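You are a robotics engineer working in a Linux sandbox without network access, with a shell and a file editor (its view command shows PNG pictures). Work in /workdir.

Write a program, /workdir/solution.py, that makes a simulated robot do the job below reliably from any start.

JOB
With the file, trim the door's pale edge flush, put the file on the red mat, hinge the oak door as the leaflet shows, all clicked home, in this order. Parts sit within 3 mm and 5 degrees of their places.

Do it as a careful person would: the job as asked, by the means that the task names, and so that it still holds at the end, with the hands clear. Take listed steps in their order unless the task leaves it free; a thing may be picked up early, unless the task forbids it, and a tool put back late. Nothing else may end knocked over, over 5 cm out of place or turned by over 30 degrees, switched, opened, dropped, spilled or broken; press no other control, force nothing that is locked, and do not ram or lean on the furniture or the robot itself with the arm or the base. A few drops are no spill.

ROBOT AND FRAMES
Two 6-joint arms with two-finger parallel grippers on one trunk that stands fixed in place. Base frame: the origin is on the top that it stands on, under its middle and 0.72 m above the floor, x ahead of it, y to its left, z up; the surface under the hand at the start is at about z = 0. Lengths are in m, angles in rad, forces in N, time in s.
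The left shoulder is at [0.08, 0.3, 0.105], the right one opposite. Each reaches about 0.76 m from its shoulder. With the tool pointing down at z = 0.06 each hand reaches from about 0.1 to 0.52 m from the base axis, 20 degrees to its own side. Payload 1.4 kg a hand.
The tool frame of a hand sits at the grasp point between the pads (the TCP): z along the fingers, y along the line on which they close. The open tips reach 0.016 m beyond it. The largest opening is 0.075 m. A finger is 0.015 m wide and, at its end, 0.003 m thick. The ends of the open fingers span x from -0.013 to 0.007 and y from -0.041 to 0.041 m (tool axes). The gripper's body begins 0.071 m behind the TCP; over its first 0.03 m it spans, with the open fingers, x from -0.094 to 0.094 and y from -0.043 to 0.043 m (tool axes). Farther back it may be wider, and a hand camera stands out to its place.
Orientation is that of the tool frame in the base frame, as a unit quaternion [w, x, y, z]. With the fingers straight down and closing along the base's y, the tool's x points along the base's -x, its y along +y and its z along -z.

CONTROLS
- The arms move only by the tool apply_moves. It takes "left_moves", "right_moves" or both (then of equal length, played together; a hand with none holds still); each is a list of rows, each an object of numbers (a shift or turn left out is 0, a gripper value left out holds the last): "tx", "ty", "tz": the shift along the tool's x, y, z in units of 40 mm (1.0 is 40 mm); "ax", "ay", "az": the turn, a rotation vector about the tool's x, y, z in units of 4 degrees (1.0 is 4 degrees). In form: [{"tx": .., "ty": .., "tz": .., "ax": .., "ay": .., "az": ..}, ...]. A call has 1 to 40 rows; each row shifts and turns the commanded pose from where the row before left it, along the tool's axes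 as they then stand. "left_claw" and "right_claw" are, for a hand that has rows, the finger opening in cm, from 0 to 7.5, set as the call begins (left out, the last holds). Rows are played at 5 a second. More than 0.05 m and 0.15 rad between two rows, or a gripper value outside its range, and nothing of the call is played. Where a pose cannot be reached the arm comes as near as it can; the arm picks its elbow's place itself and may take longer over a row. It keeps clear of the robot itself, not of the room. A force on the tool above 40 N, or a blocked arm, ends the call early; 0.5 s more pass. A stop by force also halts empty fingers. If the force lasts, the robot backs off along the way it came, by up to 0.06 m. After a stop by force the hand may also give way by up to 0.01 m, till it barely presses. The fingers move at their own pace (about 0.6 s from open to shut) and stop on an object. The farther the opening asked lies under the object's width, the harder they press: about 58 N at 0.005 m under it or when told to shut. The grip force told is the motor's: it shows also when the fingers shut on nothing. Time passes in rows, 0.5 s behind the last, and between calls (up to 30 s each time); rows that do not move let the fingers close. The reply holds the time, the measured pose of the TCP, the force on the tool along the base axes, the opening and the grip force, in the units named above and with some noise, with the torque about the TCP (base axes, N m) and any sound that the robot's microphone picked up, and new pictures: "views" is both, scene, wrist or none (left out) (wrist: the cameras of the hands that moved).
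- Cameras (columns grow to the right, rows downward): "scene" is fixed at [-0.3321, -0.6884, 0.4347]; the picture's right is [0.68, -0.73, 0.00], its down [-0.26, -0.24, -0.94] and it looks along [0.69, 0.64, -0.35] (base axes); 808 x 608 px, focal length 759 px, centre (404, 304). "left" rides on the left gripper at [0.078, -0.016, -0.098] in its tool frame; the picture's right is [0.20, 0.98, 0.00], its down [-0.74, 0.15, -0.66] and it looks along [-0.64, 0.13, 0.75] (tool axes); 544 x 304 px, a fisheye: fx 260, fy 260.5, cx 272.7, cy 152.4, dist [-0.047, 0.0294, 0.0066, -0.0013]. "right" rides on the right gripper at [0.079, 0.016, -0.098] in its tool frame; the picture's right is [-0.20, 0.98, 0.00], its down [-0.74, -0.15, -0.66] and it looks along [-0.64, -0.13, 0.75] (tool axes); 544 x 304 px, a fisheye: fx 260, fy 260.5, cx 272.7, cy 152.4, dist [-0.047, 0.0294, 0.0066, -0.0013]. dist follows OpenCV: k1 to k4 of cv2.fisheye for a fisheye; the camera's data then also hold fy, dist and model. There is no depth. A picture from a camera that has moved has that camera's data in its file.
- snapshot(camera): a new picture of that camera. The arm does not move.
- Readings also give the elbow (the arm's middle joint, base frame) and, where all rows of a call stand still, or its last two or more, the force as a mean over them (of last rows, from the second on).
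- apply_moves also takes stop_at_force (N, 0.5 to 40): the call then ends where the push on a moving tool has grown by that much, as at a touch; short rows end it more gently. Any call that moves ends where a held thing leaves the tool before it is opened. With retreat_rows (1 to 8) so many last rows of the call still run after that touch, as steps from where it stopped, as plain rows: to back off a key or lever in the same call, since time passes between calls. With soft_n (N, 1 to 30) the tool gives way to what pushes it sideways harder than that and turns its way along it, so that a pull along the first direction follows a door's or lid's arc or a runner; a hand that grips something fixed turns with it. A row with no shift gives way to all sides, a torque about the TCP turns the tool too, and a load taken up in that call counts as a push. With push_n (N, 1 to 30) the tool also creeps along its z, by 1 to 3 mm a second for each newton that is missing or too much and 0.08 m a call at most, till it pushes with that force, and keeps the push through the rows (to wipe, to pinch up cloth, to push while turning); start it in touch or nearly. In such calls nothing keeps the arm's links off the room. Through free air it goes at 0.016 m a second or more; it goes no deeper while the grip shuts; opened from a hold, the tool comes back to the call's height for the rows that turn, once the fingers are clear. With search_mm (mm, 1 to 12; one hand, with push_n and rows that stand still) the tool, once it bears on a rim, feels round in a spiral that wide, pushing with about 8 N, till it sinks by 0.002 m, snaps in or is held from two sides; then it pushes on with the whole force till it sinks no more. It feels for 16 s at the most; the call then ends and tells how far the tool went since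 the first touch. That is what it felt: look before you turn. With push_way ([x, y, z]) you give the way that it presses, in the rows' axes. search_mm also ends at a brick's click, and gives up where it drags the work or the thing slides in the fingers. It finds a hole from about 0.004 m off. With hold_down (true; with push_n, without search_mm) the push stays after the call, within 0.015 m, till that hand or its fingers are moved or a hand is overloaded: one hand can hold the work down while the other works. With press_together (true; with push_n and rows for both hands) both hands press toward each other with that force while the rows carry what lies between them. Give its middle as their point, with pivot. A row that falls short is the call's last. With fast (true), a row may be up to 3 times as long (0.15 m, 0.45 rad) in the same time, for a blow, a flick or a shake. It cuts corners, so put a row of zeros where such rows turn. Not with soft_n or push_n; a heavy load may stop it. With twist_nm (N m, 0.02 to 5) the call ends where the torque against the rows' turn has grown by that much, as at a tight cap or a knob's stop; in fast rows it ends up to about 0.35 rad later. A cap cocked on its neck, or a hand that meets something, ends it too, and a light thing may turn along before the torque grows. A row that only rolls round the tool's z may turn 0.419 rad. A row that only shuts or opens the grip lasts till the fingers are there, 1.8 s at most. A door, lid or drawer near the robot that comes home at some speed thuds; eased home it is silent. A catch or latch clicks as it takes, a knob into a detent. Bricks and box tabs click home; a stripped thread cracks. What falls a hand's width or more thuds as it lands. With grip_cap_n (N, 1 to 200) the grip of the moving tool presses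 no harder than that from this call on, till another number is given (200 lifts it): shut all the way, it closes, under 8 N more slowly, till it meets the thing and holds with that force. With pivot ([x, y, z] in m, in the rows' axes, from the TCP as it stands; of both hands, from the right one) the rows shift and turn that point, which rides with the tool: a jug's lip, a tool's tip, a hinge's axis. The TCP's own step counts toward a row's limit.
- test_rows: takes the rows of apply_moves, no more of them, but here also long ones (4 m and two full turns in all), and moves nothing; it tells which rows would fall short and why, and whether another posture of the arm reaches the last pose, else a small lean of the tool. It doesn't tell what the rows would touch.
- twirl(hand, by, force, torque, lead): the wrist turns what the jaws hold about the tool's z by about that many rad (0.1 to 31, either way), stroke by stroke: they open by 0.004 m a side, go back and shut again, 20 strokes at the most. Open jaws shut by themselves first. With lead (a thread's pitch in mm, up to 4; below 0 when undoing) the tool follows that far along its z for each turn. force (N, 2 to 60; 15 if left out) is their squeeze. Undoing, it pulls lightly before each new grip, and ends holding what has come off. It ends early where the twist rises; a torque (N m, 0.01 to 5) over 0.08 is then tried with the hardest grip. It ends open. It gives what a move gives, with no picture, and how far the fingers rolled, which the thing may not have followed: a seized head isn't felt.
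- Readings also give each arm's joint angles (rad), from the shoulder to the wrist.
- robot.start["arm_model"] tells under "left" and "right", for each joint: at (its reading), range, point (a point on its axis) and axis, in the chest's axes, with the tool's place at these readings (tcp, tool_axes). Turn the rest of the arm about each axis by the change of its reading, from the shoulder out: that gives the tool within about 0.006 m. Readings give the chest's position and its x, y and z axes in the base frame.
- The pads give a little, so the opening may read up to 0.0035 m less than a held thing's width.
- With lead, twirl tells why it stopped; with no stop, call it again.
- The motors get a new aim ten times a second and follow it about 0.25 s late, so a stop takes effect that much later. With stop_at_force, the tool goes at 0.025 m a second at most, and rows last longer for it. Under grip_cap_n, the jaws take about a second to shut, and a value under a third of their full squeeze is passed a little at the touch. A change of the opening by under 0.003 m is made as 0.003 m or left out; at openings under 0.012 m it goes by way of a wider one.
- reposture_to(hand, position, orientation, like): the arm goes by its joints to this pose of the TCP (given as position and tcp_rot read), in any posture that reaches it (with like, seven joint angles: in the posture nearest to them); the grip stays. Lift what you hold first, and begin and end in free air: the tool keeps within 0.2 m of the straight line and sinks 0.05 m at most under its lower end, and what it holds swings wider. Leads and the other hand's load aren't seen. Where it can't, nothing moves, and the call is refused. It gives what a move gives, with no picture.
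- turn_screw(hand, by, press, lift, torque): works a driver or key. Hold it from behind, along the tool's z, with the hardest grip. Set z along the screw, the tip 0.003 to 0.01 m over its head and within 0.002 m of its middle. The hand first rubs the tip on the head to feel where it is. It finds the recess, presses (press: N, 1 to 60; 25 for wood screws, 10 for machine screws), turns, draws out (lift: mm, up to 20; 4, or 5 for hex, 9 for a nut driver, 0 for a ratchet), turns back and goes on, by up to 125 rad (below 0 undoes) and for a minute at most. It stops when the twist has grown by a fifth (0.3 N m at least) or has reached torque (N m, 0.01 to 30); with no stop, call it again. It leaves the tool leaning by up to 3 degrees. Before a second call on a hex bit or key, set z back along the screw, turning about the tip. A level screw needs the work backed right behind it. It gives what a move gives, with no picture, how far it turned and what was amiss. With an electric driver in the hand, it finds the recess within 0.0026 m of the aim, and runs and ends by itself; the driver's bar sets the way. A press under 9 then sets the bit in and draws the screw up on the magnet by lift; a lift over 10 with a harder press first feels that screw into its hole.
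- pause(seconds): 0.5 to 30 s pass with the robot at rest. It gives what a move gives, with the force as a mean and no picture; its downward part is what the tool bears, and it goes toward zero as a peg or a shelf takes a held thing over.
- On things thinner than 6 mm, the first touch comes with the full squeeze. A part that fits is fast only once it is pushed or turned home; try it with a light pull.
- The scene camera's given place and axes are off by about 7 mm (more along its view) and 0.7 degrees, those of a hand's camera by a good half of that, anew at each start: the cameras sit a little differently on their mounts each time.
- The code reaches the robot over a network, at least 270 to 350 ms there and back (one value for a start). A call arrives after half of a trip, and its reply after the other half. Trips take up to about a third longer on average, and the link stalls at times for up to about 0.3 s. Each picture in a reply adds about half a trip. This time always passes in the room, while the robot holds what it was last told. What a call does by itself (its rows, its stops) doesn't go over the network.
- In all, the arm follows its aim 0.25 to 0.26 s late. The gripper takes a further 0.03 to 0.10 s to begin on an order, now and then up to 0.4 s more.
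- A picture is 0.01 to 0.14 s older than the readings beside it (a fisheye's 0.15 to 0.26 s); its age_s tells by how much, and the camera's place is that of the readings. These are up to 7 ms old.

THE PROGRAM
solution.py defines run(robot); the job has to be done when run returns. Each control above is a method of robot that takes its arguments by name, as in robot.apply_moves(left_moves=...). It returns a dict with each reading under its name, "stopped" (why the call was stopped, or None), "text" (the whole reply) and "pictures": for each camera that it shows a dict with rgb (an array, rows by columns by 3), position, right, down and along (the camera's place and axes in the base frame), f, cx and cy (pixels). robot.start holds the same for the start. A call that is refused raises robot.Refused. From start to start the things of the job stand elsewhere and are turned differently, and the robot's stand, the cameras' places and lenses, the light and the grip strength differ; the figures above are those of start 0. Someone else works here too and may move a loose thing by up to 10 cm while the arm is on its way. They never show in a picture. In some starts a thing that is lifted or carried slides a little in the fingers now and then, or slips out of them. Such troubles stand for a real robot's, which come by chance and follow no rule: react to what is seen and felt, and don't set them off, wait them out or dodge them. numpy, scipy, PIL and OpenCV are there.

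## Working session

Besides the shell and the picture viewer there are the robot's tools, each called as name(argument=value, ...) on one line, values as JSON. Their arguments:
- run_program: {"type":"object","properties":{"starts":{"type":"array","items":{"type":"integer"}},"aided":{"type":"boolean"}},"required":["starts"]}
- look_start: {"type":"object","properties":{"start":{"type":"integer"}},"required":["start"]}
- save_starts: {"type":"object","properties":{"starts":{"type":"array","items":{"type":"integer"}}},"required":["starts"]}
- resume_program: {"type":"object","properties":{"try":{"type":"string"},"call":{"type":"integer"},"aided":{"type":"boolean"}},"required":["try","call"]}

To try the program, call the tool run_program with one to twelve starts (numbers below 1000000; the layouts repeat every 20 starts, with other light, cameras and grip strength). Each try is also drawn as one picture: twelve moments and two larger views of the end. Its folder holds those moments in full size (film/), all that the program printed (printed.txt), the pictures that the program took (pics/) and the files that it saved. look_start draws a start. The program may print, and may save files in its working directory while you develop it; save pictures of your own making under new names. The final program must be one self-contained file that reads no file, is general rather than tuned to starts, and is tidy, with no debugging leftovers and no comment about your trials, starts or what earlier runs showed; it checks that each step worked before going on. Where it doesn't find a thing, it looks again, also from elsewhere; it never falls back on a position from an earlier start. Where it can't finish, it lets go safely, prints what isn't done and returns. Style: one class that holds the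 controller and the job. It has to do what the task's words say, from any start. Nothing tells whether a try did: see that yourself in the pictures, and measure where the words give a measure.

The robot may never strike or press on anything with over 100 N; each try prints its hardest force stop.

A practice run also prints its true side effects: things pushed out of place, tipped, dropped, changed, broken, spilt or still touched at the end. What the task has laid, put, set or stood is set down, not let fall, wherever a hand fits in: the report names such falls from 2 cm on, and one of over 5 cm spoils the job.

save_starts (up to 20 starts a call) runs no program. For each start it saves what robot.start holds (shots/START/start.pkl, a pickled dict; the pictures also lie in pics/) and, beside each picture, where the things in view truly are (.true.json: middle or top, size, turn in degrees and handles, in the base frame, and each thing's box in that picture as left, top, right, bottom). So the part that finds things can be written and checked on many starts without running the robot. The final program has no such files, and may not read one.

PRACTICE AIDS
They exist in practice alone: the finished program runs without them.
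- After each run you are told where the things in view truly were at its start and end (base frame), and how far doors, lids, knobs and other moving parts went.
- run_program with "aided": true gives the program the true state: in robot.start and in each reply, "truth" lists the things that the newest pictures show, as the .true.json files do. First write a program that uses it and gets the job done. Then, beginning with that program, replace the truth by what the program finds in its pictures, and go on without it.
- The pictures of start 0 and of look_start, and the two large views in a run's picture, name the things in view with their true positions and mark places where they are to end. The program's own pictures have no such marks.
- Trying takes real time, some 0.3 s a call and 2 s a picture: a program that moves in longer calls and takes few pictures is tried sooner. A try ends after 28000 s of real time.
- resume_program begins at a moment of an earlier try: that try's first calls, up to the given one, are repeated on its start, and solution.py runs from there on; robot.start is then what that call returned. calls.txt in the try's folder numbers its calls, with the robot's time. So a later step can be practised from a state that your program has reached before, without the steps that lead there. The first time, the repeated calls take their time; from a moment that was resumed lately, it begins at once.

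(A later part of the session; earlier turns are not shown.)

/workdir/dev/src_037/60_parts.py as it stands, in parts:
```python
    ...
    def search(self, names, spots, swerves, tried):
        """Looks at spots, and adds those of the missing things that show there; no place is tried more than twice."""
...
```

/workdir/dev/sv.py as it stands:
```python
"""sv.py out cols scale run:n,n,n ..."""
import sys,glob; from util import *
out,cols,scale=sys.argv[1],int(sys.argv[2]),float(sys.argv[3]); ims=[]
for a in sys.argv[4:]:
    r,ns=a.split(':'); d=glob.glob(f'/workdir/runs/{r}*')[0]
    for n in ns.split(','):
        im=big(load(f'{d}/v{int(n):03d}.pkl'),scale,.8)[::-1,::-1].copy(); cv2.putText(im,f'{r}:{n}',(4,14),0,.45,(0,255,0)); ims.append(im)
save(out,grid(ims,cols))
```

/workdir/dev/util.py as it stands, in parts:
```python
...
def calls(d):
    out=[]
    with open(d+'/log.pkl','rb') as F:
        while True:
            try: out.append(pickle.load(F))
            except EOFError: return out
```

```bash
cd /workdir; cat dev/exp.py | head -120; cat dev/t108.py
```

```text
import os, time, glob
from util import *
class Cap(Exception): pass
class Spy:
    """counts calls, keeps replies"""
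    def __init__(s,robot,n=0): s.n0=n; s.cap=10**9; s.t0=time.time(); s.wait=0; s.tcap=10**9; s.r=robot; s.start=robot.start; s.Refused=robot.Refused; s.n=n; s.job=None; s.last=robot.start; s.truth=robot.start.get('truth') or []
    def __getattr__(s,name):
        f=getattr(s.r,name)
        def g(**k):
            if s.n-s.n0>=s.cap or time.time()-s.t0>s.tcap: raise Cap()
            t=time.time(); o=f(**k); s.wait+=time.time()-t; s.n+=1; s.last=o
            with open('log.pkl','ab') as F: pickle.dump((s.n,name,k,{a:b for a,b in o.items() if a!='pictures'}),F)
            if 'truth' in o and o.get('pictures'): s.truth=o['truth']
            odd=[l[:170] for l in o['text'].split('\n') if 'heard' in l or 'out of reach' in l]
            if o.get('stopped') or odd: say(s.n,'!!',(o.get('stopped') or '')[:170],*odd)
            return o
        return g
def say(*a):
    with open('trace.txt','a') as F: print(*a,file=F)
def mm(v,k=1): return np.round(np.asarray(v)*1e3,k).tolist() if k else np.round(np.asarray(v)*1e3).astype(int).tolist()
def tw(a,b): return np.round(twist_between(a,b)*[1e3,1e3,1e3,57.3,57.3,57.3],1).tolist()
def tilt(F): return np.degrees(np.arccos(np.clip(F[2,2],-1,1)))
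def tp(T): return 'y%.0f p%.0f s%.0f'%(np.degrees(np.arctan2(-T[0,1],T[1,1])),np.degrees(np.arcsin(-T[2,0])),np.degrees(np.arcsin(T[2,1])))
def ps(F): return '%s t%.0f h%.0f'%(mm(F[:3,3],0),tilt(F),heading(F))
class Exp(DoorJob):
    def __init__(s,robot,resume=None):
        if resume:
            s.__dict__.update(load(resume)); n=s.robot; s.robot=Spy(robot,n[0]); s.robot.start=n[1]; s.nv=1000; s.reading=robot.start
            s.shapes,s.floor,s.gripper=make_shapes(),make_floor(),make_gripper()
            for p in s.parts: p.shape=s.shapes[p.shape.name]; p.misses=getattr(p,"misses",0); p.pushes=getattr(p,"pushes",0)
            s.clicked=False; s.file_place=laid_file(np.array([(0,MAT_Y,0)]),np.array([30.]),s.floor)[0]
            for a in s.arms.values(): a.side=getattr(a,"side",None); a.ways_back=getattr(a,"ways_back",[])
        else:
            super().__init__(Spy(robot)); s.nv=0
            s.num=int(os.getcwd().split('start')[1].split('_')[0]); s.origin=true_board(s.num)
    def checkpoint(s,name):
        d=dict(s.__dict__); d['robot']=(s.robot.n,s.robot.start)
        for k in ('shapes','floor','gripper'): d.pop(k)
        pickle.dump(d,open(f'ck_{name}.pkl','wb')); (name[0]!='p') and say('checkpoint',name,'call',s.robot.n,s.clock())
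    def look(s,hand,*a,**k):
        v=super().look(hand,*a,**k); s.nv+=1
        d=Record(**{k:x for k,x in vars(v).items() if k not in('smooth','blocked','gripper')}); d.truth=s.robot.truth; d.origin=s.origin; d.opening=s.opening(hand); d.call=s.robot.n
        d.mount=s.mount(hand); h=s.arms[hand].held; d.held=h and (h.shape.name,h.in_hand); d.parts=[(p.shape.name,p.pose,p.seated) for p in s.parts if p is not h]
        pickle.dump(d,open(f'v{s.nv:03d}.pkl','wb')); s.last=v
        if v.agree<.6 or length(v.twist[:3])>.003 and s.nv>8 and not np.any(s.arms[hand].strain): say(s.robot.n,f'   look v{s.nv} agree {v.agree:.2f} twist',mm(v.twist[:3]))
        return v
    def vs(s,shape,F):
        L=[t for t in s.robot.truth if t['name'].split()[-1]==shape.name and 'goal' not in t['name']]
        if not L or F is None: return 'no truth'
        c=apply(F,shape.corners); c=(c.min(0)+c.max(0))/2 if 0 else apply(F,shape.middle)
        t=min(L,key=lambda t:length(np.array(t['centre'])-s.origin-c))
        return 'err %s t%s y%s'%(mm(c+s.origin-t['centre']),t['tilt'],t['yaw'])
    def note(s,what,*a):
        n=s.robot.n
        if what in('examine','hover'): p,F,sh=a; say(n,f'v{s.nv}',what,p.shape.name,F is not None and ps(F),'share %.2f'%sh,s.vs(p.shape,F),*(['moved',tw(p.pose,F)] if what=='hover' else []))
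        elif what=='in hand':
            p,F,sh=a; h=[h for h in HANDS if s.arms[h].held is p][0]; d=tw(p.in_hand,F)
            say(n,f'v{s.nv}',' in hand',d[0::2],'share %.2f'%sh,'agree %.2f'%s.last.agree,ps(s.tool(h)@F),s.vs(p.shape,s.tool(h)@F))
        elif what=='shut': p,h,T=a; say(n,' shut miss',tw(T,s.tool(h)),'w',s.opening(h))
        elif what=='shake': h,F,d=a; H=s.held_pose(h); say(n,f'v{s.nv}   shake drift',mm(d),'seen',tw(F,H),'agree %.2f'%s.last.agree,s.vs(s.arms[h].held.shape,H))
        elif what=='push': say(n,'   push',a[2],tw(a[1],s.tool(a[0]))[:3],'F',s.reading[a[0]+'_force'])
        elif what=='stroked': say(n,'   stroked',tw(a[0],s.held_pose('right')),'pull %.1f'%a[1])
        elif what=='touch': H=s.held_pose(a[0]); say(n,f'v{s.nv}   touch',tw(a[1],H)[:3],'agree %.2f'%s.last.agree,s.vs(s.arms[a[0]].held.shape,H))
        elif what=='rub':
            h,F,w,goal,sl,ld=a; B=np.array([w,np.cross(EZ,w),EZ]); H=s.held_pose(h); S=s.arms[h].held.shape
            T=[t['centre']-s.origin-apply(F,S.middle) for t in s.robot.last.get('truth') or [] if t['name'].endswith(S.name)]
            say(n,'   rub goal',mm(goal),'at',mm(B@(H-F)[:3,3]),'true',T and mm(B@min(T,key=length),0),'slack',mm(sl),'lead',mm(B[:2]@ld))
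        elif what=='plan':
            p,q=a; G=p.shape.grips.frames[q.grip]; s.checkpoint(f'p{n}')
            say(n,'PLAN',p.shape.name,ps(p.pose),'c %.1f'%q.cost,q.hand,'g%.0f/%.1f'%(p.shape.grips.widths[q.grip]*1e3,p.shape.grips.costs[q.grip]),tp(p.pose@G),'->',ps(q.target),tp(q.target@G),'final' if q.final else 'stage')
        elif what=='sweep': say(n,'SWEEP',a[0],mm(apply(a[1],TIP),0),tp(a[1]),'by',mm(a[2],0),'%.1f'%a[3])
        elif what=='ridges': say(n,'ridges',np.round(a[0][::5]*100).astype(int).tolist())
        else: say(n,'  ',what,*[np.round(x,3) if not isinstance(x,str) else x for x in a])
    def trim_edge(s):
        s.checkpoint('trim'); return super().trim_edge()
    def hinge_door(s):
        s.checkpoint('hinge'); return super().hinge_door()

    def clock(s): return 'real %.0f wait %.0f cpu %.0f'%(time.time()-s.robot.t0,s.robot.wait,time.process_time())
    def go(s,f,calls=700,secs=2400):
        import cProfile,traceback
        s.robot.cap,s.robot.tcap=calls,secs; pr=cProfile.Profile(time.process_time)
        try: say('RESULT',pr.runcall(f))
        except Cap: say('CAPPED')
        except Exception: say(traceback.format_exc())
        pr.dump_stats('prof'); say('end call',s.robot.n,s.clock()); print(*open('trace.txt').readlines()[-2:])
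from util import *
import glob,sys,json
for d in sorted(glob.glob('/workdir/runs/03[1-9]_*')):
    if '035_' in d: continue
    try: C=calls(d)
    except Exception: continue
    s=int(d.split('start')[1]); o0=true_board(s)
    ok=lambda t:any(t['name'].endswith(w) for w in('pin','cover','hinge','file')) and 'goal' not in t['name']
    seen=[]; first=[]
    for f in glob.glob(f'/workdir/shots/{s%20}/pics/*.true.json'):
        first+=[(t['name'],np.array(t['centre'])) for t in json.load(open(f))['things'] if ok(t)]
    seen=list(first); held={}
    for n,name,k,o in C:
        for t in filter(ok,o.get('truth') or []):
            c=np.array(t['centre'])
            if any(a==t['name'] and length(c-p)<.012 for a,p in seen): continue
            seen.append((t['name'],c))
            tip=min(length(c-o[h+'_position']) for h in HANDS)
            if tip<(.12 if 'file' in t['name'] else .06) and min(o[h+'_grip_width'] for h in HANDS)<.03 and min(o[h+'_grip_width'] for h in HANDS)>.005 and max(o[h+'_gripper_force'] for h in HANDS)>5: continue
            b=c-o0
            if c[2]>.045 and not 'file' in t['name']: continue
            gone=[p for a,p in first if a==t['name'] and .02<length(c-p)<.12 and not any(u['name']==a and length(p-u['centre'])<.01 for u in o['truth'])]
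            print(d[-12:],n,'t%.0f'%o['time'],t['name'][-5:],'base',np.round(c*1e3).astype(int),'t',t['tilt'],'from',[(np.round(p[:2]*1e3).astype(int).tolist(),round(length(c-p)*1e3)) for p in {tuple(p):p for p in gone}.values()][:2])
```

```bash
cd /workdir/dev; cat > t111.py <<'E'
from util import *
import sys
C=calls('/workdir/runs/'+sys.argv[1]); a,b=int(sys.argv[2]),int(sys.argv[3])
for n,name,k,o in C:
    if a<=n<=b:
        h='left' if 'left_moves' in k else 'right'
        P=[(np.round(np.array(t['centre'])*1e3).astype(int).tolist(),t['tilt'],t['yaw']) for t in o.get('truth') or [] if t['name'].endswith(sys.argv[4]) and t['centre'][2]<.04]
        print(n,h,len(k.get(h+'_moves',[])),k.get(h+'_claw'),np.round(np.array(o[h+'_position'])*1e3,1),o[h+'_force'],o[h+'_grip_width'],o[h+'_gripper_force'],o[h+'_joint angles'],P)
        for l in o['text'].split('\n'):
            if 'short' in l or 'heard' in l: print('    ',l[:250])
E
python t111.py 037_start241 203 215 pin; cat src/80_job.py
```

```text
203 left 5 None [337.  38. 107.] [-2.2, 0.0, -0.3] 0.0221 0.1 [0.775, 0.525, 0.0, 1.22, 1.314, 1.541, -0.26] [([133, 229, 11], 0, -127.0)]
204 left 20 2.4 [145.9 213.6  54.2] [1.2, -0.6, -0.2] 0.0221 0.1 [0.768, -0.176, 0.0, 2.323, 1.23, 1.717, 0.668] [([133, 229, 11], 0, -127.0)]
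205 left 4 None [136.4 221.4  38. ] [1.7, -1.6, 8.8] 0.025 0.0 [0.78, -0.215, 0.0, 2.417, 1.164, 1.724, 0.679] [([133, 229, 11], 0, -127.0)]
206 left 1 None [136.2 220.7  37.3] [2.6, -0.8, 17.6] 0.0247 0.1 [0.791, -0.208, 0.0, 2.416, 1.162, 1.728, 0.688] [([133, 229, 11], 0, -127.0)]
207 left 1 None [135.8 220.9  36.6] [3.4, -1.3, 21.2] 0.0247 0.1 [0.789, -0.206, 0.0, 2.417, 1.161, 1.726, 0.691] [([133, 229, 11], 0, -127.0)]
208 left 1 None [134.8 221.7  36. ] [4.1, -2.6, 23.0] 0.0247 0.1 [0.787, -0.209, 0.0, 2.423, 1.161, 1.724, 0.691] [([133, 229, 11], 0, -127.0)]
209 left 5 0.0 [121.6 228.   21.4] [-1.0, -0.8, 3.0] 0.0 44.6 [0.785, -0.182, 0.0, 2.487, 1.117, 1.695, 0.693] [([115, 246, 6], 81, -151.0)]
210 left 3 None [121.  228.7  22.8] [-0.5, -0.2, 0.1] 0.0 44.3 [0.784, -0.182, 0.0, 2.484, 1.126, 1.693, 0.689] [([115, 247, 6], 87, -154.0)]
211 left 5 2.4 [120.2 229.6  23.5] [-0.6, 0.1, -1.3] 0.024 0.0 [0.787, -0.183, 0.0, 2.484, 1.133, 1.696, 0.691] [([89, 291, 7], 91, -148.0)]
212 left 5 None [140.9 220.3  45.5] [0.0, -0.2, -0.7] 0.024 0.0 [0.742, -0.14, 0.0, 2.351, 1.216, 1.707, 0.653] [([89, 291, 7], 91, -148.0)]
213 left 16 7.5 [138.3 185.7  78.4] [-0.5, 0.3, 0.3] 0.0749 0.1 [0.998, -0.093, 0.0, 2.171, 1.306, 1.576, -0.068] [([89, 291, 7], 91, -148.0)]
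214 left 13 7.5 [150.9 218.1  68.5] [-0.2, -0.6, 0.1] 0.0749 0.0 [0.38, 0.017, 0.0, 2.225, 1.342, 1.401, 0.326] [([89, 291, 7], 91, -148.0)]
215 left 13 7.5 [143.9 187.2  70.4] [-0.3, 0.2, 0.4] 0.0749 0.0 [0.941, -0.079, 0.0, 2.19, 1.269, 1.569, -0.037] [([89, 291, 7], 91, -148.0)]
    # ------------------------------------------------------------------ the job

    def put_aside(self, hand):
        """Leaves what the hand holds on the nearest free place; looks for it if it has slipped out."""
        part, spot = self.arms[hand].held, self.tool(hand)[:3, 3]
        if part is None:
            return
        frames = np.array([part.pose] + self.resting_poses(part)[0])
        costs = self.pose_costs(hand, frames @ inverse(part.in_hand), part.width + FINGER_ROOM[part.shape.name], self.room())
        costs += 10 * length(frames[:, :3, 3] - spot) + 2 * length(twist_between(self.held_pose(hand), frames)[:, 3:])
        for frame in frames[np.argsort(costs)[:3]]:
            if self.holds(hand) and self.leave(hand, frame):
                return
        if self.holds(hand):
            gap = gap_under(self.ground(), apply(self.held_pose(hand), part.shape.outline))
            self.move(hand, shifted(self.tool(hand), -max(gap, 0) * EZ), step=0.008)
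        spot = self.tool(hand)[:3, 3]
        self.let_go(hand)
        self.find_again(part, spot)

    def leave(self, hand, frame):
        in_cup = self.arms[hand].held.shape.name == "hinge" and frame[2, 3] > DOOR_TOP - 0.003
        return self.insert(hand, frame) if in_cup else self.put_down(hand, frame)

    def reach_for(self, part, seat):
        """Plans a thing's way to seat and brings the hand over it; returns the plan, or None if no grip can be reached."""
        height = np.clip(part.pose[2, 3] - seat[2, 3], 0.003, 0.008)
        for _ in range(5):
            if part.in_hole:
                part.pose = seat
                plan = self.plan(part, seat, False)
                part.pose = shifted(plan.target, height * EZ)
            else:
                plan = self.best_plan(part, seat)
                part.pose = part.pose @ plan.twin
            self.note("plan", part, plan)
            if not np.isfinite(plan.cost) or self.reach(plan.hand, part, plan.grip):
                return plan if np.isfinite(plan.cost) else None
        return None

    def advance(self, part, seat):
        """Takes a loose thing one stage on its way to seat, and leaves the hand empty; tells whether it is there."""
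        if part.misses > 5:
            self.forget(part)
            self.find([part.shape.name], left_out=[apply(part.pose, part.shape.middle)])
            return False
        if not part.sharp and not self.examine(part):
            self.find_again(part, part.pose[:3, 3])
            return False
        offset = part.pose[:3, 3] - seat[:3, 3]
        part.in_hole |= part.shape.name in PUSHES and length(offset[:2]) < 0.003 and offset[2] < 0.009 and part.pose[2, 2] > 0.985
        if part.in_hole and (self.clicked or part.pushes >= 4 and offset[2] < 0.002):
            if not self.clicked:
                print(f"A {part.shape.name} sits flush and goes no deeper, but it was not heard to click.")
            part.pose, part.seated = seat, True
            return True
        plan = None if part.misses == 3 and not part.in_hole else self.reach_for(part, seat)
        if plan is None:
            if part.shape.name != "file" and not part.in_hole:
                self.sweep(part)
            part.sharp, part.misses = False, part.misses + 1
            return False
        done = self.pick(plan.hand, part, plan.grip)
        part.misses = 0 if done else part.misses + 1
        if done and plan.final and part.shape.name != "file":
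            part.seated = done = self.insert(plan.hand, plan.target)
        elif done:
            done = self.leave(plan.hand, plan.target)
        self.put_aside(plan.hand)
        return done and plan.final

    def hinge_door(self):
        """Fits hinges, pins and covers in the leaflet's order; returns what is not done."""
        seats = [Record(name=name, pose=pose(np.add((CUP_X, y, DOOR_TOP), offset)), part=None, tries=0)
                 for name, offsets in SEATS.items() for y in (-CUP_Y, CUP_Y) for offset in offsets]
        last = None
        while True:
            empty = [seat for seat in seats if not any(
                part.seated and length(part.pose[:3, 3] - seat.pose[:3, 3]) < 0.005 for part in self.known(seat.name))]
            if not empty:
                return None
            seat = min((seat for seat in empty if seat.name == empty[0].name), key=lambda seat: seat.tries // 8)
            if all(part.seated for part in self.known(seat.name)):
                self.find([seat.name])
            loose = [part for part in self.known(seat.name) if not part.seated]
            if not loose or seat.tries >= 16:
                return f"not every {seat.name} is fitted, and the steps after that are left"
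            if not any(part is seat.part for part in loose):
                seat.part = min(loose, key=lambda part: self.plan(part, seat.pose, False).cost)
            self.clicked, last, seat.tries = self.clicked and seat is last, seat, seat.tries + 1
            self.advance(seat.part, seat.pose)

    def proud_places(self):
        """Where along the door's edge the pale band still stands over the top, or could not be seen."""
        ys = np.arange(-0.144, 0.145, 0.002)
        ridges, distances = np.ones(len(ys)), np.full(len(ys), 0.26)
        for y, swerve in ((-0.1, 10), (0, 20), (0.1, 25), (-0.12, -10), (0.12, -10), (-0.05, 30), (0.05, -20)):
            if (distances[np.abs(ys - y) < 0.05] >= 0.26).any():
                for view in self.views_of(np.array([EDGE_X, y, DOOR_TOP]), (swerve,), 0.18, True):
                    ridge, seen = ridge_heights(view, ys)
                    distance = length(np.stack(np.broadcast_arrays(EDGE_X, ys, DOOR_TOP), 1) - view.frame[:3, 3])
                    nearer = seen & (distance < distances)
                    ridges[nearer], distances[nearer] = ridge[nearer], distance[nearer]
        self.note("ridges", ridges)
        return ys[np.convolve(ridges > 0.13, np.ones(9), "same") >= 7]

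    def stroke_costs(self, in_hand, ends, room):
        """For strokes between the ends at each of several yaws: their cost, and the file's poses at the ends."""
        yaws, short, ys = combinations(np.arange(-27.5, 76, 5), (0, 0.01, 0.02, 0.03), ends)
        frames = shifted(filing_pose(ys, yaws), -np.outer(short, EY))
        costs = self.pose_costs("right", frames @ inverse(in_hand), 0.025, room) + 300 * short
        costs += np.abs(yaws - 45) / 80 + (np.clip(yaws - 52, 0, None) / 15) ** 2
        handle = self.shapes["file"].outline[self.shapes["file"].outline[:, 0] < FILE_GRIP - 0.02]
        costs[gap_under(room[2], apply(frames, handle)) < 0.002] = np.inf
        return costs.reshape(-1, len(ends)).sum(1), frames.reshape(-1, len(ends), 4, 4)

    def filing_grip(self, file, stretches):
        """The grip, from the handle's side, that suits both the file as it lies and the strokes; None if none does."""
        grips, room = file.shape.grips, self.room(file)
        costs = self.grip_costs("right", file.shape, file.pose[None], room, 0)[0][0]
        usable = np.flatnonzero(np.isfinite(costs) & (grips.frames[:, 0, 0] < 0) & (abs(grips.frames[:, 0, 2] - 0.4) < 0.15))
        totals = [costs[grip] + sum(min(self.stroke_costs(inverse(grips.frames[grip]), ends, room)[0].min(), 50)
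                                    for ends in stretches) + 30 * abs(grips.frames[grip, 0, 2] - 0.42) for grip in usable]
        return usable[np.argmin(totals)] if totals else None

    def file_stretch(self, ends):
        """Draws the held file to and fro over a stretch of the edge; tells whether the grip was still fit for it."""
        file = self.arms["right"].held
        costs, frames = self.stroke_costs(file.in_hand, ends, self.room())
        first, last = frames[costs.argmin()]
        self.note("stretch", ends, heading(first), costs.min())
        if not np.isfinite(costs.min()) or self.hover("right", shifted(first, 0.015 * EZ)) is None:
            return self.holds("right")
        if abs(file.creep) > 8:
            return False
        shares, pulls = np.array([(0, 1 / 3, 2 / 3, 1, 1, 1, 2 / 3, 1 / 3, 0, 0), (1, 1, 1, 1, 0.7, -1, -1, -1, -1, -0.7)])
        contact, stroke = apply(file.in_hand, filing_contact(heading(first))), last[:3, 3] - first[:3, 3]
        start, pull, sound = first @ inverse(file.in_hand), 2.6, True
        self.move("right", start, step=0.008)
        for trips in [1, 1, 1] + [3] * round(0.24 / length(stroke)):
            tools = shifted(start, np.outer(np.tile(shares, trips), stroke))
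            forces = np.outer(np.tile(pulls, trips), pull * EY) + (0.6, 0, -6.5)
            sound = self.press("right", contact, tools, forces) and self.holds("right")
            miss = self.held_pose("right")[:3, 3] - first[:3, 3]
            self.note("stroked", first, pull)
            if not sound or abs(miss[2]) > 0.007:
                self.shunned.append(("right", start))
                sound = False
                break
            start, pull = shifted(start, -0.6 * miss[0] * EX), np.clip(pull + 100 * miss[1], 1.5, 4)
        if self.holds("right"):
            self.move("right", shifted(self.tool("right"), 0.012 * EZ), step=0.01)
        return sound

    def find_file(self):
        """The file, where it was just seen; None if it is nowhere."""
        for _ in range(3):
            self.find(["file"])
            for file in self.known("file"):
                if file.sharp or self.examine(file):
                    return file
                self.find_again(file, file.pose[:3, 3])
        return None

    def trim_edge(self):
        """Files the edge flush; returns what is not done."""
        bounds = np.linspace(-DOOR_HALF[1], DOOR_HALF[1], 7)
        todo = stretches = [(first - 0.005, last + 0.005) for first, last in zip(bounds, bounds[1:])]
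        for _ in range(20):
            file = self.find_file()
            if file is None:
                return "the file was not found"
            grip = self.filing_grip(file, todo)
            if grip is None:
                self.advance(file, self.file_place)
            elif self.reach("right", file, grip) and self.pick("right", file, grip):
                while todo and self.file_stretch(todo[0]):
                    todo = todo[1:]
                self.put_down("right", self.file_place)
            self.put_aside("right")
            if not todo:
                places = self.proud_places()
                todo = [ends for ends in stretches if ((places > ends[0] + 0.004) & (places < ends[1] - 0.004)).any()]
            if not todo:
                return None
        return "the edge is not flush all along"

    def put_file_back(self):
        """Makes sure that the file lies on the mat; returns what is not done."""
        for _ in range(8):
            for file in self.known("file"):
                file.sharp = False
            file = self.find_file()
            if file is None:
                return "the file was not found again"
            if (np.abs(twist_between(self.file_place, file.pose)) < (0.022, 0.028, 0.006, 0.2, 0.06, 0.2)).all():
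                return None
            self.advance(file, self.file_place)
        return "the file is not on the mat"

    def do_job(self):
        """Returns what is not done, or None."""
        if not self.get_bearings():
            return "the job board was not found"
        self.find(["file"])
        self.search(list(HOLDERS), NEAR_SPOTS, (0,), [])
        trouble = self.trim_edge() or self.put_file_back()
        if trouble:
            return trouble + ", so the door is not hinged"
        self.find(list(HOLDERS))
        return self.hinge_door() or self.put_file_back()

    def run(self):
        try:
            trouble = self.do_job()
        except self.robot.Refused as refusal:
            trouble = f"the robot refused a move ({refusal})"
        for hand in sorted(HANDS, key=lambda hand: self.arms[hand].parked):
            self.put_aside(hand)
            if self.arms[hand].sighted:
                self.park(hand)
        print(f"Not done: {trouble}." if trouble else "The edge is flush, the file is on the mat and the door is hinged.")


def run(robot):
    DoorJob(robot).run()
```

```bash
cd /workdir/dev; python sv.py a.png 2 1.5 037_start241:66,67,68 2>&1 | tail -3; grep -h "shut miss" ../runs/03[4-7]_*/trace.txt | python -c "
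import sys,re,numpy as np
R=[]
for l in sys.stdin:
    m=re.search(r'\[(.*)\] w ([\d.]+)',l); R.append([float(x) for x in m[1].split(',')]+[float(m[2])])
R=np.array(R); d=np.linalg.norm(R[:,:3],axis=1); print(len(R),np.percentile(d,[50,90,95,99]))
for r in R[d>2.5]: print(r)
"
```

```text
470 [0.95131125 2.64346302 3.51814599 7.35613005]
[-0.2     0.     -3.      0.3     0.8     0.2     0.0156]
[-0.4    -4.1     4.9    -1.     -0.7     0.3     0.0112]
[ 1.1    -2.8     0.8    -0.8    -0.2     0.2     0.0113]
[ 1.      2.3     0.5     0.6    -0.2    -0.      0.0115]
[-1.4     2.5     2.1     0.4     0.2    -0.2     0.0115]
[-1.3     0.2    -2.2     0.1     0.8    -0.      0.0157]
[-0.3     0.2     4.1     0.2    -0.4    -0.      0.0113]
[ 0.8     1.1     2.5     0.1    -0.2     0.5     0.0154]
[-1.3    -1.2    -2.4    -0.2     0.2    -0.1     0.0115]
[ 1.      1.9     3.5     0.5    -0.4     0.      0.0115]
[ 1.3    -1.9     5.     -0.2    -0.9    -0.3     0.0115]
[ 0.9     1.1     2.7     0.6    -0.1    -0.7     0.0115]
[ 0.5     0.7     3.      0.1    -0.3     0.1     0.0157]
[ 0.4    -0.1     4.      0.1    -0.3    -0.      0.0152]
[-0.7     1.4     6.8     0.1    -0.3     0.1     0.0114]
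[-0.5    -1.8    -1.8    -0.3     0.3    -0.3     0.0118]
[ 2.7     2.2     1.4     0.7    -0.8    -0.2     0.0369]
[ 1.1     3.      7.8     1.     -0.4     0.3     0.0149]
[ 0.9     0.3     2.5     0.     -0.1     0.1     0.0114]
[ 1.3     0.6     2.7     0.1    -0.4    -0.5     0.0158]
[ 1.3  1.1  5.8  0.5  0.2 -0.4  0. ]
[ 1.5     1.1     4.9    -0.6    -1.      0.3     0.0113]
[ 0.5    2.1    2.2    0.6   -0.2    0.1    0.011]
[ 0.7    -0.4     2.9    -0.4    -0.7    -0.3     0.0154]
[ 1.9     0.7     1.5     0.2    -0.4     0.1     0.0157]
[ 8.80e+00 -5.70e+00  1.45e+01 -3.00e-01 -4.30e+00 -1.00e+00  3.60e-03]
[ 0.9    -0.4     3.3    -0.     -0.9    -0.3     0.0113]
[-0.9     1.8    -2.8     0.4     0.2     0.      0.0114]
[ 1.9    -0.6     2.6     0.2    -0.2    -0.2     0.0158]
[ 0.2    -0.5     3.5    -0.2    -0.2    -0.2     0.0112]
[ 0.9     2.8     1.6     0.3    -0.3     0.6     0.0369]
[ 1.4    -0.6     3.7    -0.5    -0.9     0.2     0.0151]
[ 2.3    -1.1     0.9     0.1    -0.3    -0.2     0.0222]
[-2.6  4.2  7.4  1.8  1.  -0.4  0. ]
[-0.8    -2.5    -2.3    -0.4     0.4    -0.1     0.0155]
[ 1.2    -0.      2.3     0.5    -0.5    -0.4     0.0113]
[-1.7     0.7     1.8     0.7     0.3    -0.      0.0122]
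[-0.4     0.5     4.6     0.3     0.      0.1     0.0152]
[ 0.2     1.4     5.8     0.6    -0.4     0.1     0.0151]
[-1.1    -2.      1.4    -0.4     0.5     0.4     0.0111]
[ 0.6    -1.7     2.8    -0.6    -0.4     0.      0.0369]
[ 3.8     1.6     0.7     0.3    -0.9    -0.      0.0221]
[ 3.9 -0.4 -7.2 -0.4 -1.   0.4  0. ]
[-1.     -0.     -2.3    -0.3     0.3     0.1     0.0129]
[0.     1.1    2.4    0.7    0.     0.4    0.0158]
[ 1.1     0.6     4.8     0.3    -0.3     0.2     0.0152]
[-0.6     1.8     1.7     0.4    -0.      0.1     0.0116]
[-1.3   -1.5    2.3   -0.4    0.4    0.3    0.037]
[ 1.6    -0.8     2.4    -0.2    -0.7    -0.      0.0116]
[-9.8  5.2 -7.4  0.8  2.4  0.4  0. ]
[ 1.1  0.1  2.6  0.2 -0.3 -0.1  0. ]
[-2.      1.4     3.6     0.2     0.3     0.2     0.0113]
[ 0.      0.      3.2    -0.     -0.1    -0.2     0.0154]
[-0.3     0.2     2.5     0.1     0.1    -0.      0.0113]
[ 0.1     1.2     6.      1.1    -0.4    -0.3     0.0113]
[ 2.1    -1.      2.3    -0.4    -0.7    -0.      0.0114]
[ 1.     -0.4     2.4    -0.1    -0.6    -0.      0.0114]
[ 1.8    -1.3     6.      0.2    -1.1    -0.4     0.0115]
```

View /workdir/pics/a.png

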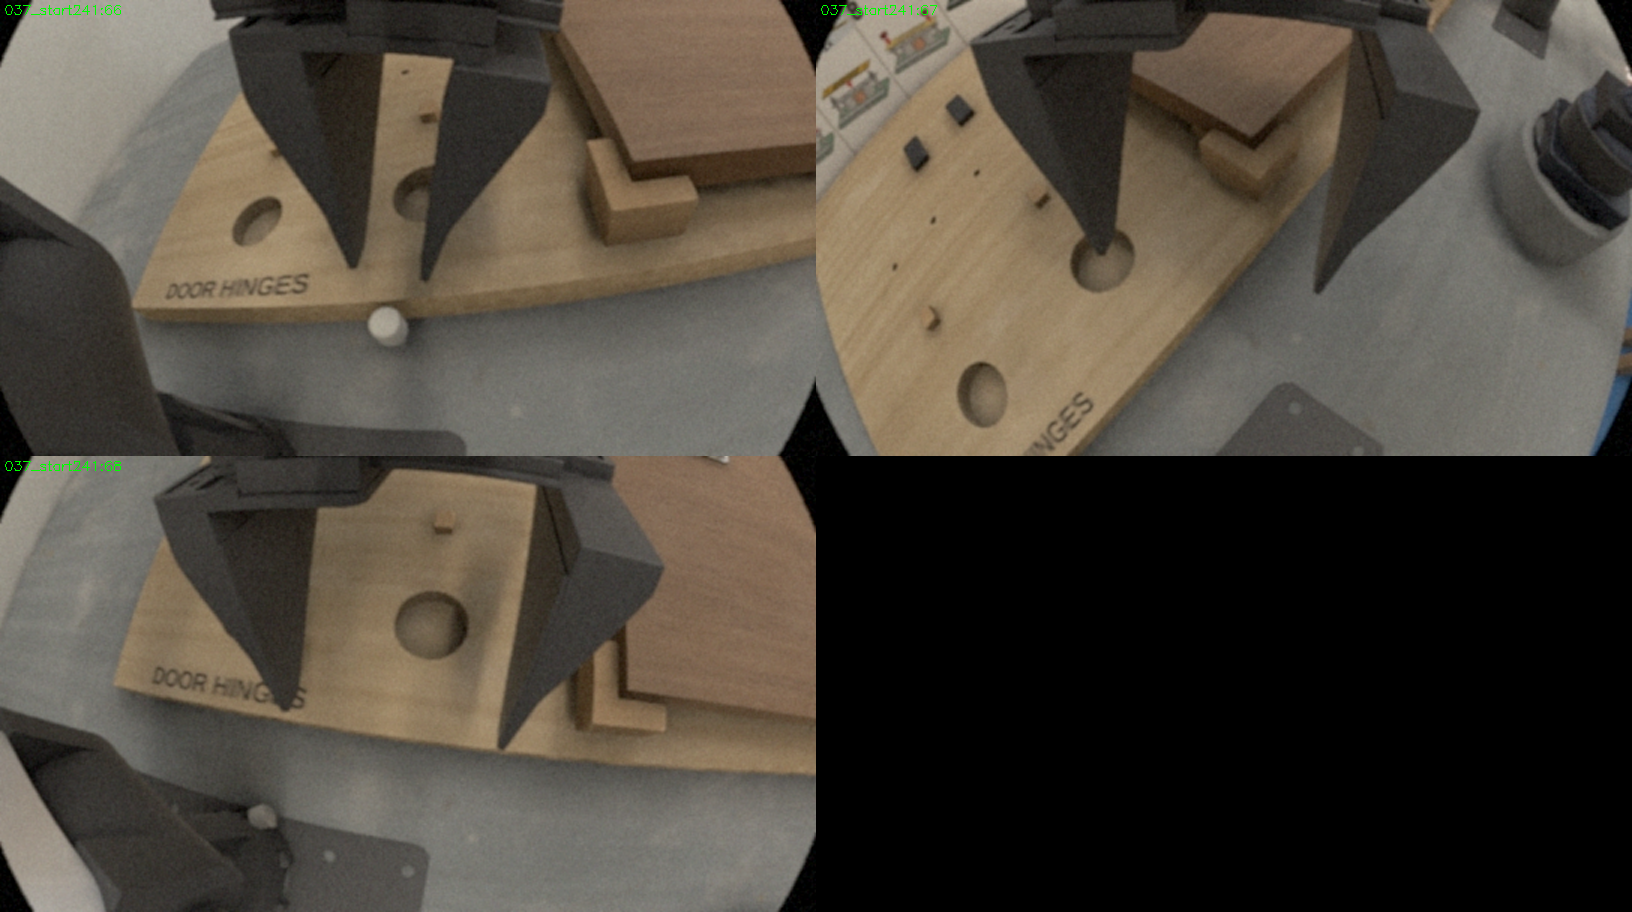

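```bash
cd /workdir/dev; cat t107.py; cat src/00_head.py; grep -h "PLAN pin \[-18[0-9], 2[45]" ../runs/0[23]*_start*/trace.txt | cut -c1-200
```

```text
from exp import *
import exp
exp.say=print
def ld(run,n):
    d='/workdir/runs/'+run; L={c[0]:c for c in calls(d)}
    class R: pass
    r=R(); r.start=dict(L[n][3]); r.Refused=Exception; r.start.setdefault('truth',[])
    import glob
    k=max(int(f.split('ck_p')[1][:-4]) for f in glob.glob(d+'/ck_p*.pkl') if int(f.split('ck_p')[1][:-4])<=max(n,min(int(g.split('ck_p')[1][:-4]) for g in glob.glob(d+'/ck_p*.pkl'))))
    j=Exp(r,resume=d+f'/ck_p{k}.pkl'); return j,L
if __name__=='__main__':
  j,L=ld('036_start203',132)
  for n in range(116,133):
    j.reading=L[n][3]; hand='right'; arm=j.arms[hand]; arm.local=np.eye(4)
    heights=j.room()[2]
    target=tool_pose(j.foot(hand) + (0.2, -0.12, 0.18), -20, 5)
    here, there = j.read_joints(hand), j.solve(hand, target)
    out=[]
    for margin in (.05,.025,.008):
        out.append(j.route(hand,(here,there),heights,margin) is not None)
    j.follow=lambda *a,**k:True
    print(n,[x for x in L[n][2] if 'moves' in x],here,mm(j.tool(hand)[:3,3],0),out,j.go_over(hand,target), 'room',j.elbow_room(hand,here,.075).round(3),'slack',j.slack(hand,here).round(2))
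  print('foot',j.foot('right'),j.foot('left'),'board',ps(j.board)); print(there, j.slack(hand,there), j.elbow_room(hand,there,.075))
  T=target[None]; P=j.gripper_points(T,.075); print(gap_under(heights,P)); 
  print('errors',arm.errors.round(3))
  print([(p.shape.name,ps(p.pose)) for p in j.parts])
  print(P[0][np.argsort(P[0][:,2]-height_under(heights,P[0]))[:3]].round(3))
"""Files the oak door's edge band flush, puts the file back and fits hinges, pins and covers.

All places are in the board's frame: its origin lies on the table under the board's middle,
x points away from the robot and y to its left. Lengths are in m.
"""
import re
from types import SimpleNamespace as Record

import cv2
import numpy as np
from scipy.spatial.transform import Rotation

HANDS = ("left", "right")
EX, EY, EZ = np.eye(3)
ROW_UNITS = np.repeat([0.04, np.radians(4)], 3)

# The job board, what is fixed on it, and the wall at the table's left end.
BOARD_HALF, BOARD_TOP = (0.175, 0.43), 0.018
MAT_Y, MAT_HALF, MAT_TOP = -0.305, (0.17, 0.118), 0.0205
DOOR_X, DOOR_HALF, DOOR_TOP = -0.05, (0.1, 0.15), 0.05
CUP_X, CUP_Y, CUP_RADIUS = 0.0275, 0.085, 0.0176
HOLE_X, HOLE_Y, HOLE_RADIUS = 0.018, 0.024, 0.00255
HOLDERS = {"hinge": ((-0.12, 0.235), (-0.12, 0.335)),
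           "pin": ((0, 0.21), (0, 0.255), (0, 0.3), (0, 0.345)),
           "cover": ((0.075, 0.235), (0.075, 0.285))}
BOARD_BOX = ((-0.175, -0.43, 0), (0.175, 0.43, BOARD_TOP))
DOOR_BOX = ((-0.15, -0.15, 0.032), (0.05, 0.15, DOOR_TOP))
EDGE_X, WALL_Y = DOOR_X - DOOR_HALF[0], 0.67

# Where the hands look for loose things: first, and then if something is still missing.
NEAR_SPOTS = ((-0.2, -0.04), (-0.2, 0.15), (-0.2, 0.33), (-0.12, 0.46), (0.04, 0.46), (-0.04, 0.28))
FAR_SPOTS = ((0.08, 0.3), (0.06, 0.58), (-0.12, 0.58), (-0.07, 0.08), (0.075, 0.12), (0.075, -0.06), (-0.07, -0.12),
             (-0.22, -0.2), (-0.05, -0.32), (-0.2, -0.45))

# More such places, from the left arm's foot.
FOOT_SPOTS = ((0.03, -0.16), (0.07, 0), (0.03, 0.17))

# Level places where a part can be set down to take it anew.
RESTING_SPOTS = ((-0.09, 0.09), (-0.09, 0), (-0.09, -0.09), (-0.04, 0.04), (-0.055, 0.2), (-0.05, 0.29), (-0.045, 0.385),
                 (0.05, 0.385), (-0.125, 0.285))

# Maps of heights cover this part of the table, a cell for each millimetre.
MAP_CORNER, MAP_SIZE = np.array([-0.55, -0.75]), (1000, 1600)

# On a hinge, from its cup's middle at the flange's underside: the flange's top and the cover's slot.
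FLANGE_TOP, SLOT_X, ARM_TOP = 0.003, 0.0392, 0.022

# The leaflet's parts in their order, and where they sit, from the middle of a cup in the door's top.
SEATS = {"hinge": [(0, 0, 0)], "pin": [(HOLE_X - CUP_X, y, FLANGE_TOP) for y in (-HOLE_Y, HOLE_Y)],
         "cover": [(SLOT_X, 0, ARM_TOP)]}

# On the file, from its middle towards its tip: where it is held, and where its weight acts.
FILE_GRIP, FILE_BALANCE = -0.045, -0.035

# For each kind of thing: its weight (N), how deep it must have sunk to count as in its hole, and the
# pushes that bring it home (N). A cover sits beyond the door's edge, where a harder push would tip the door.
WEIGHTS = {"file": 2.2, "hinge": 0.5, "pin": 0.0, "cover": 0.0}
SUNK = {"hinge": 0.005, "pin": 0.0022, "cover": 0.003}
PUSHES = {"pin": (18, 22, 26), "cover": (15, 18, 20.5)}

# The share of a thing's outline that close views must confirm before it counts as found.
SURE = {"file": 0.32, "hinge": 0.09, "pin": 0.13, "cover": 0.19}

# The part that is held is pushed home only if the upward part of the tool's axis is below this.
UPRIGHT = -0.85

# Grips that cost this much or more serve only to carry a part to a better place.
ROUGH = 2

# The gripper in the tool frame: sections (z, x from, x to, thickness) of a finger, the corner of
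# the fingertips that the hand's camera sees, and the point about which a held thing turns.
FINGER = ((0.016, -0.003, 0.006, 0.003), (-0.005, -0.02, 0.006, 0.008), (-0.043, -0.054, 0.006, 0.027),
          (-0.072, -0.085, 0.006, 0.016))
TIP, PINCH = np.array([0.006, 0.0, 0.016]), np.array([0.0, 0.0, 0.011])

# Balls (x, y, z, radius) which the robot keeps apart: on its left half in the base frame, and on the left
# hand and on one of its shut fingers in the tool frame.
BODY_BALLS = np.array([(62, 300, 101, 62), (68, 374, 41, 33), (67, 224, 42, 35), (54, 301, 48, 49), (12, 7, 34, 38),
                       (10, 8, 89, 19), (-48, -19, 161, 50), (-32, 81, 268, 2)]) / 1000
HAND_BALLS = np.array([(93, -24, -66, 0), (89, -18, -111, 15), (-44, 0, -145, 34), (-49, 0, -183, 36), (-61, 32, -235, 35),
                       (-32, 1, -79, 45), (-1, 43, -76, 5), (-1, -39, -79, 3), (-70, 13, -80, 30), (-75, -25, -77, 23)]) / 1000
FINGER_BALLS = np.array([(-2, -1, 8, 13), (1, 8, -29, 12), (-39, -6, -55, 36), (-84, 17, -61, 14), (0, 19, -58, 12)]) / 1000

# How much wider than a thing the fingers open, how wide they open to push one along, and the ways in
# which a held thing can shift and turn.
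FINGER_ROOM = {"file": 0.02, "hinge": 0.009, "pin": 0.009, "cover": 0.009}
FORK, IN_FINGERS = 0.007, np.array([1, 0, 1, 0, 1, 0])

# The joints: the masses that they carry (kg), their motors' stiffness (N m / rad), the sag of the middle
# four that readings miss, under the arm's weight and under a push (rad / N m), how far friction lets them
# trail their aim, and half the first one's play.
LINK_MASSES = np.array([1.47, 0.98, 0.47, 0.4, 0.6])
STIFFNESS = np.array([80.0, 80.0, 80.0, 10.0, 10.0, 10.0])
SAG = np.array([0.001, 0.0027, 0.014, 0.03])
GIVE = np.array([0.0007, 0.0002, 0.006, 0.0135])
TRAIL = np.radians([0.17, 0.47, 0.42, 0.22, 0.25, 0.25])
PLAY = np.radians(0.12)

203 PLAN pin [-185, 249, 11] t0 h75 c 9.1 left g13/3.2 y0 p-32 s0 -> [-50, 290, 30] t0 h-90 y-90 p-32 s0 stage
139 PLAN pin [-185, 249, 11] t0 h69 c 10.5 left g15/4.1 y-6 p2 s16 -> [-55, 200, 30] t0 h-60 y-60 p2 s16 stage
203 PLAN pin [-185, 249, 12] t0 h-8 c 10.9 left g15/4.1 y-8 p-6 s16 -> [-55, 200, 30] t0 h-60 y-60 p-6 s16 stage
```

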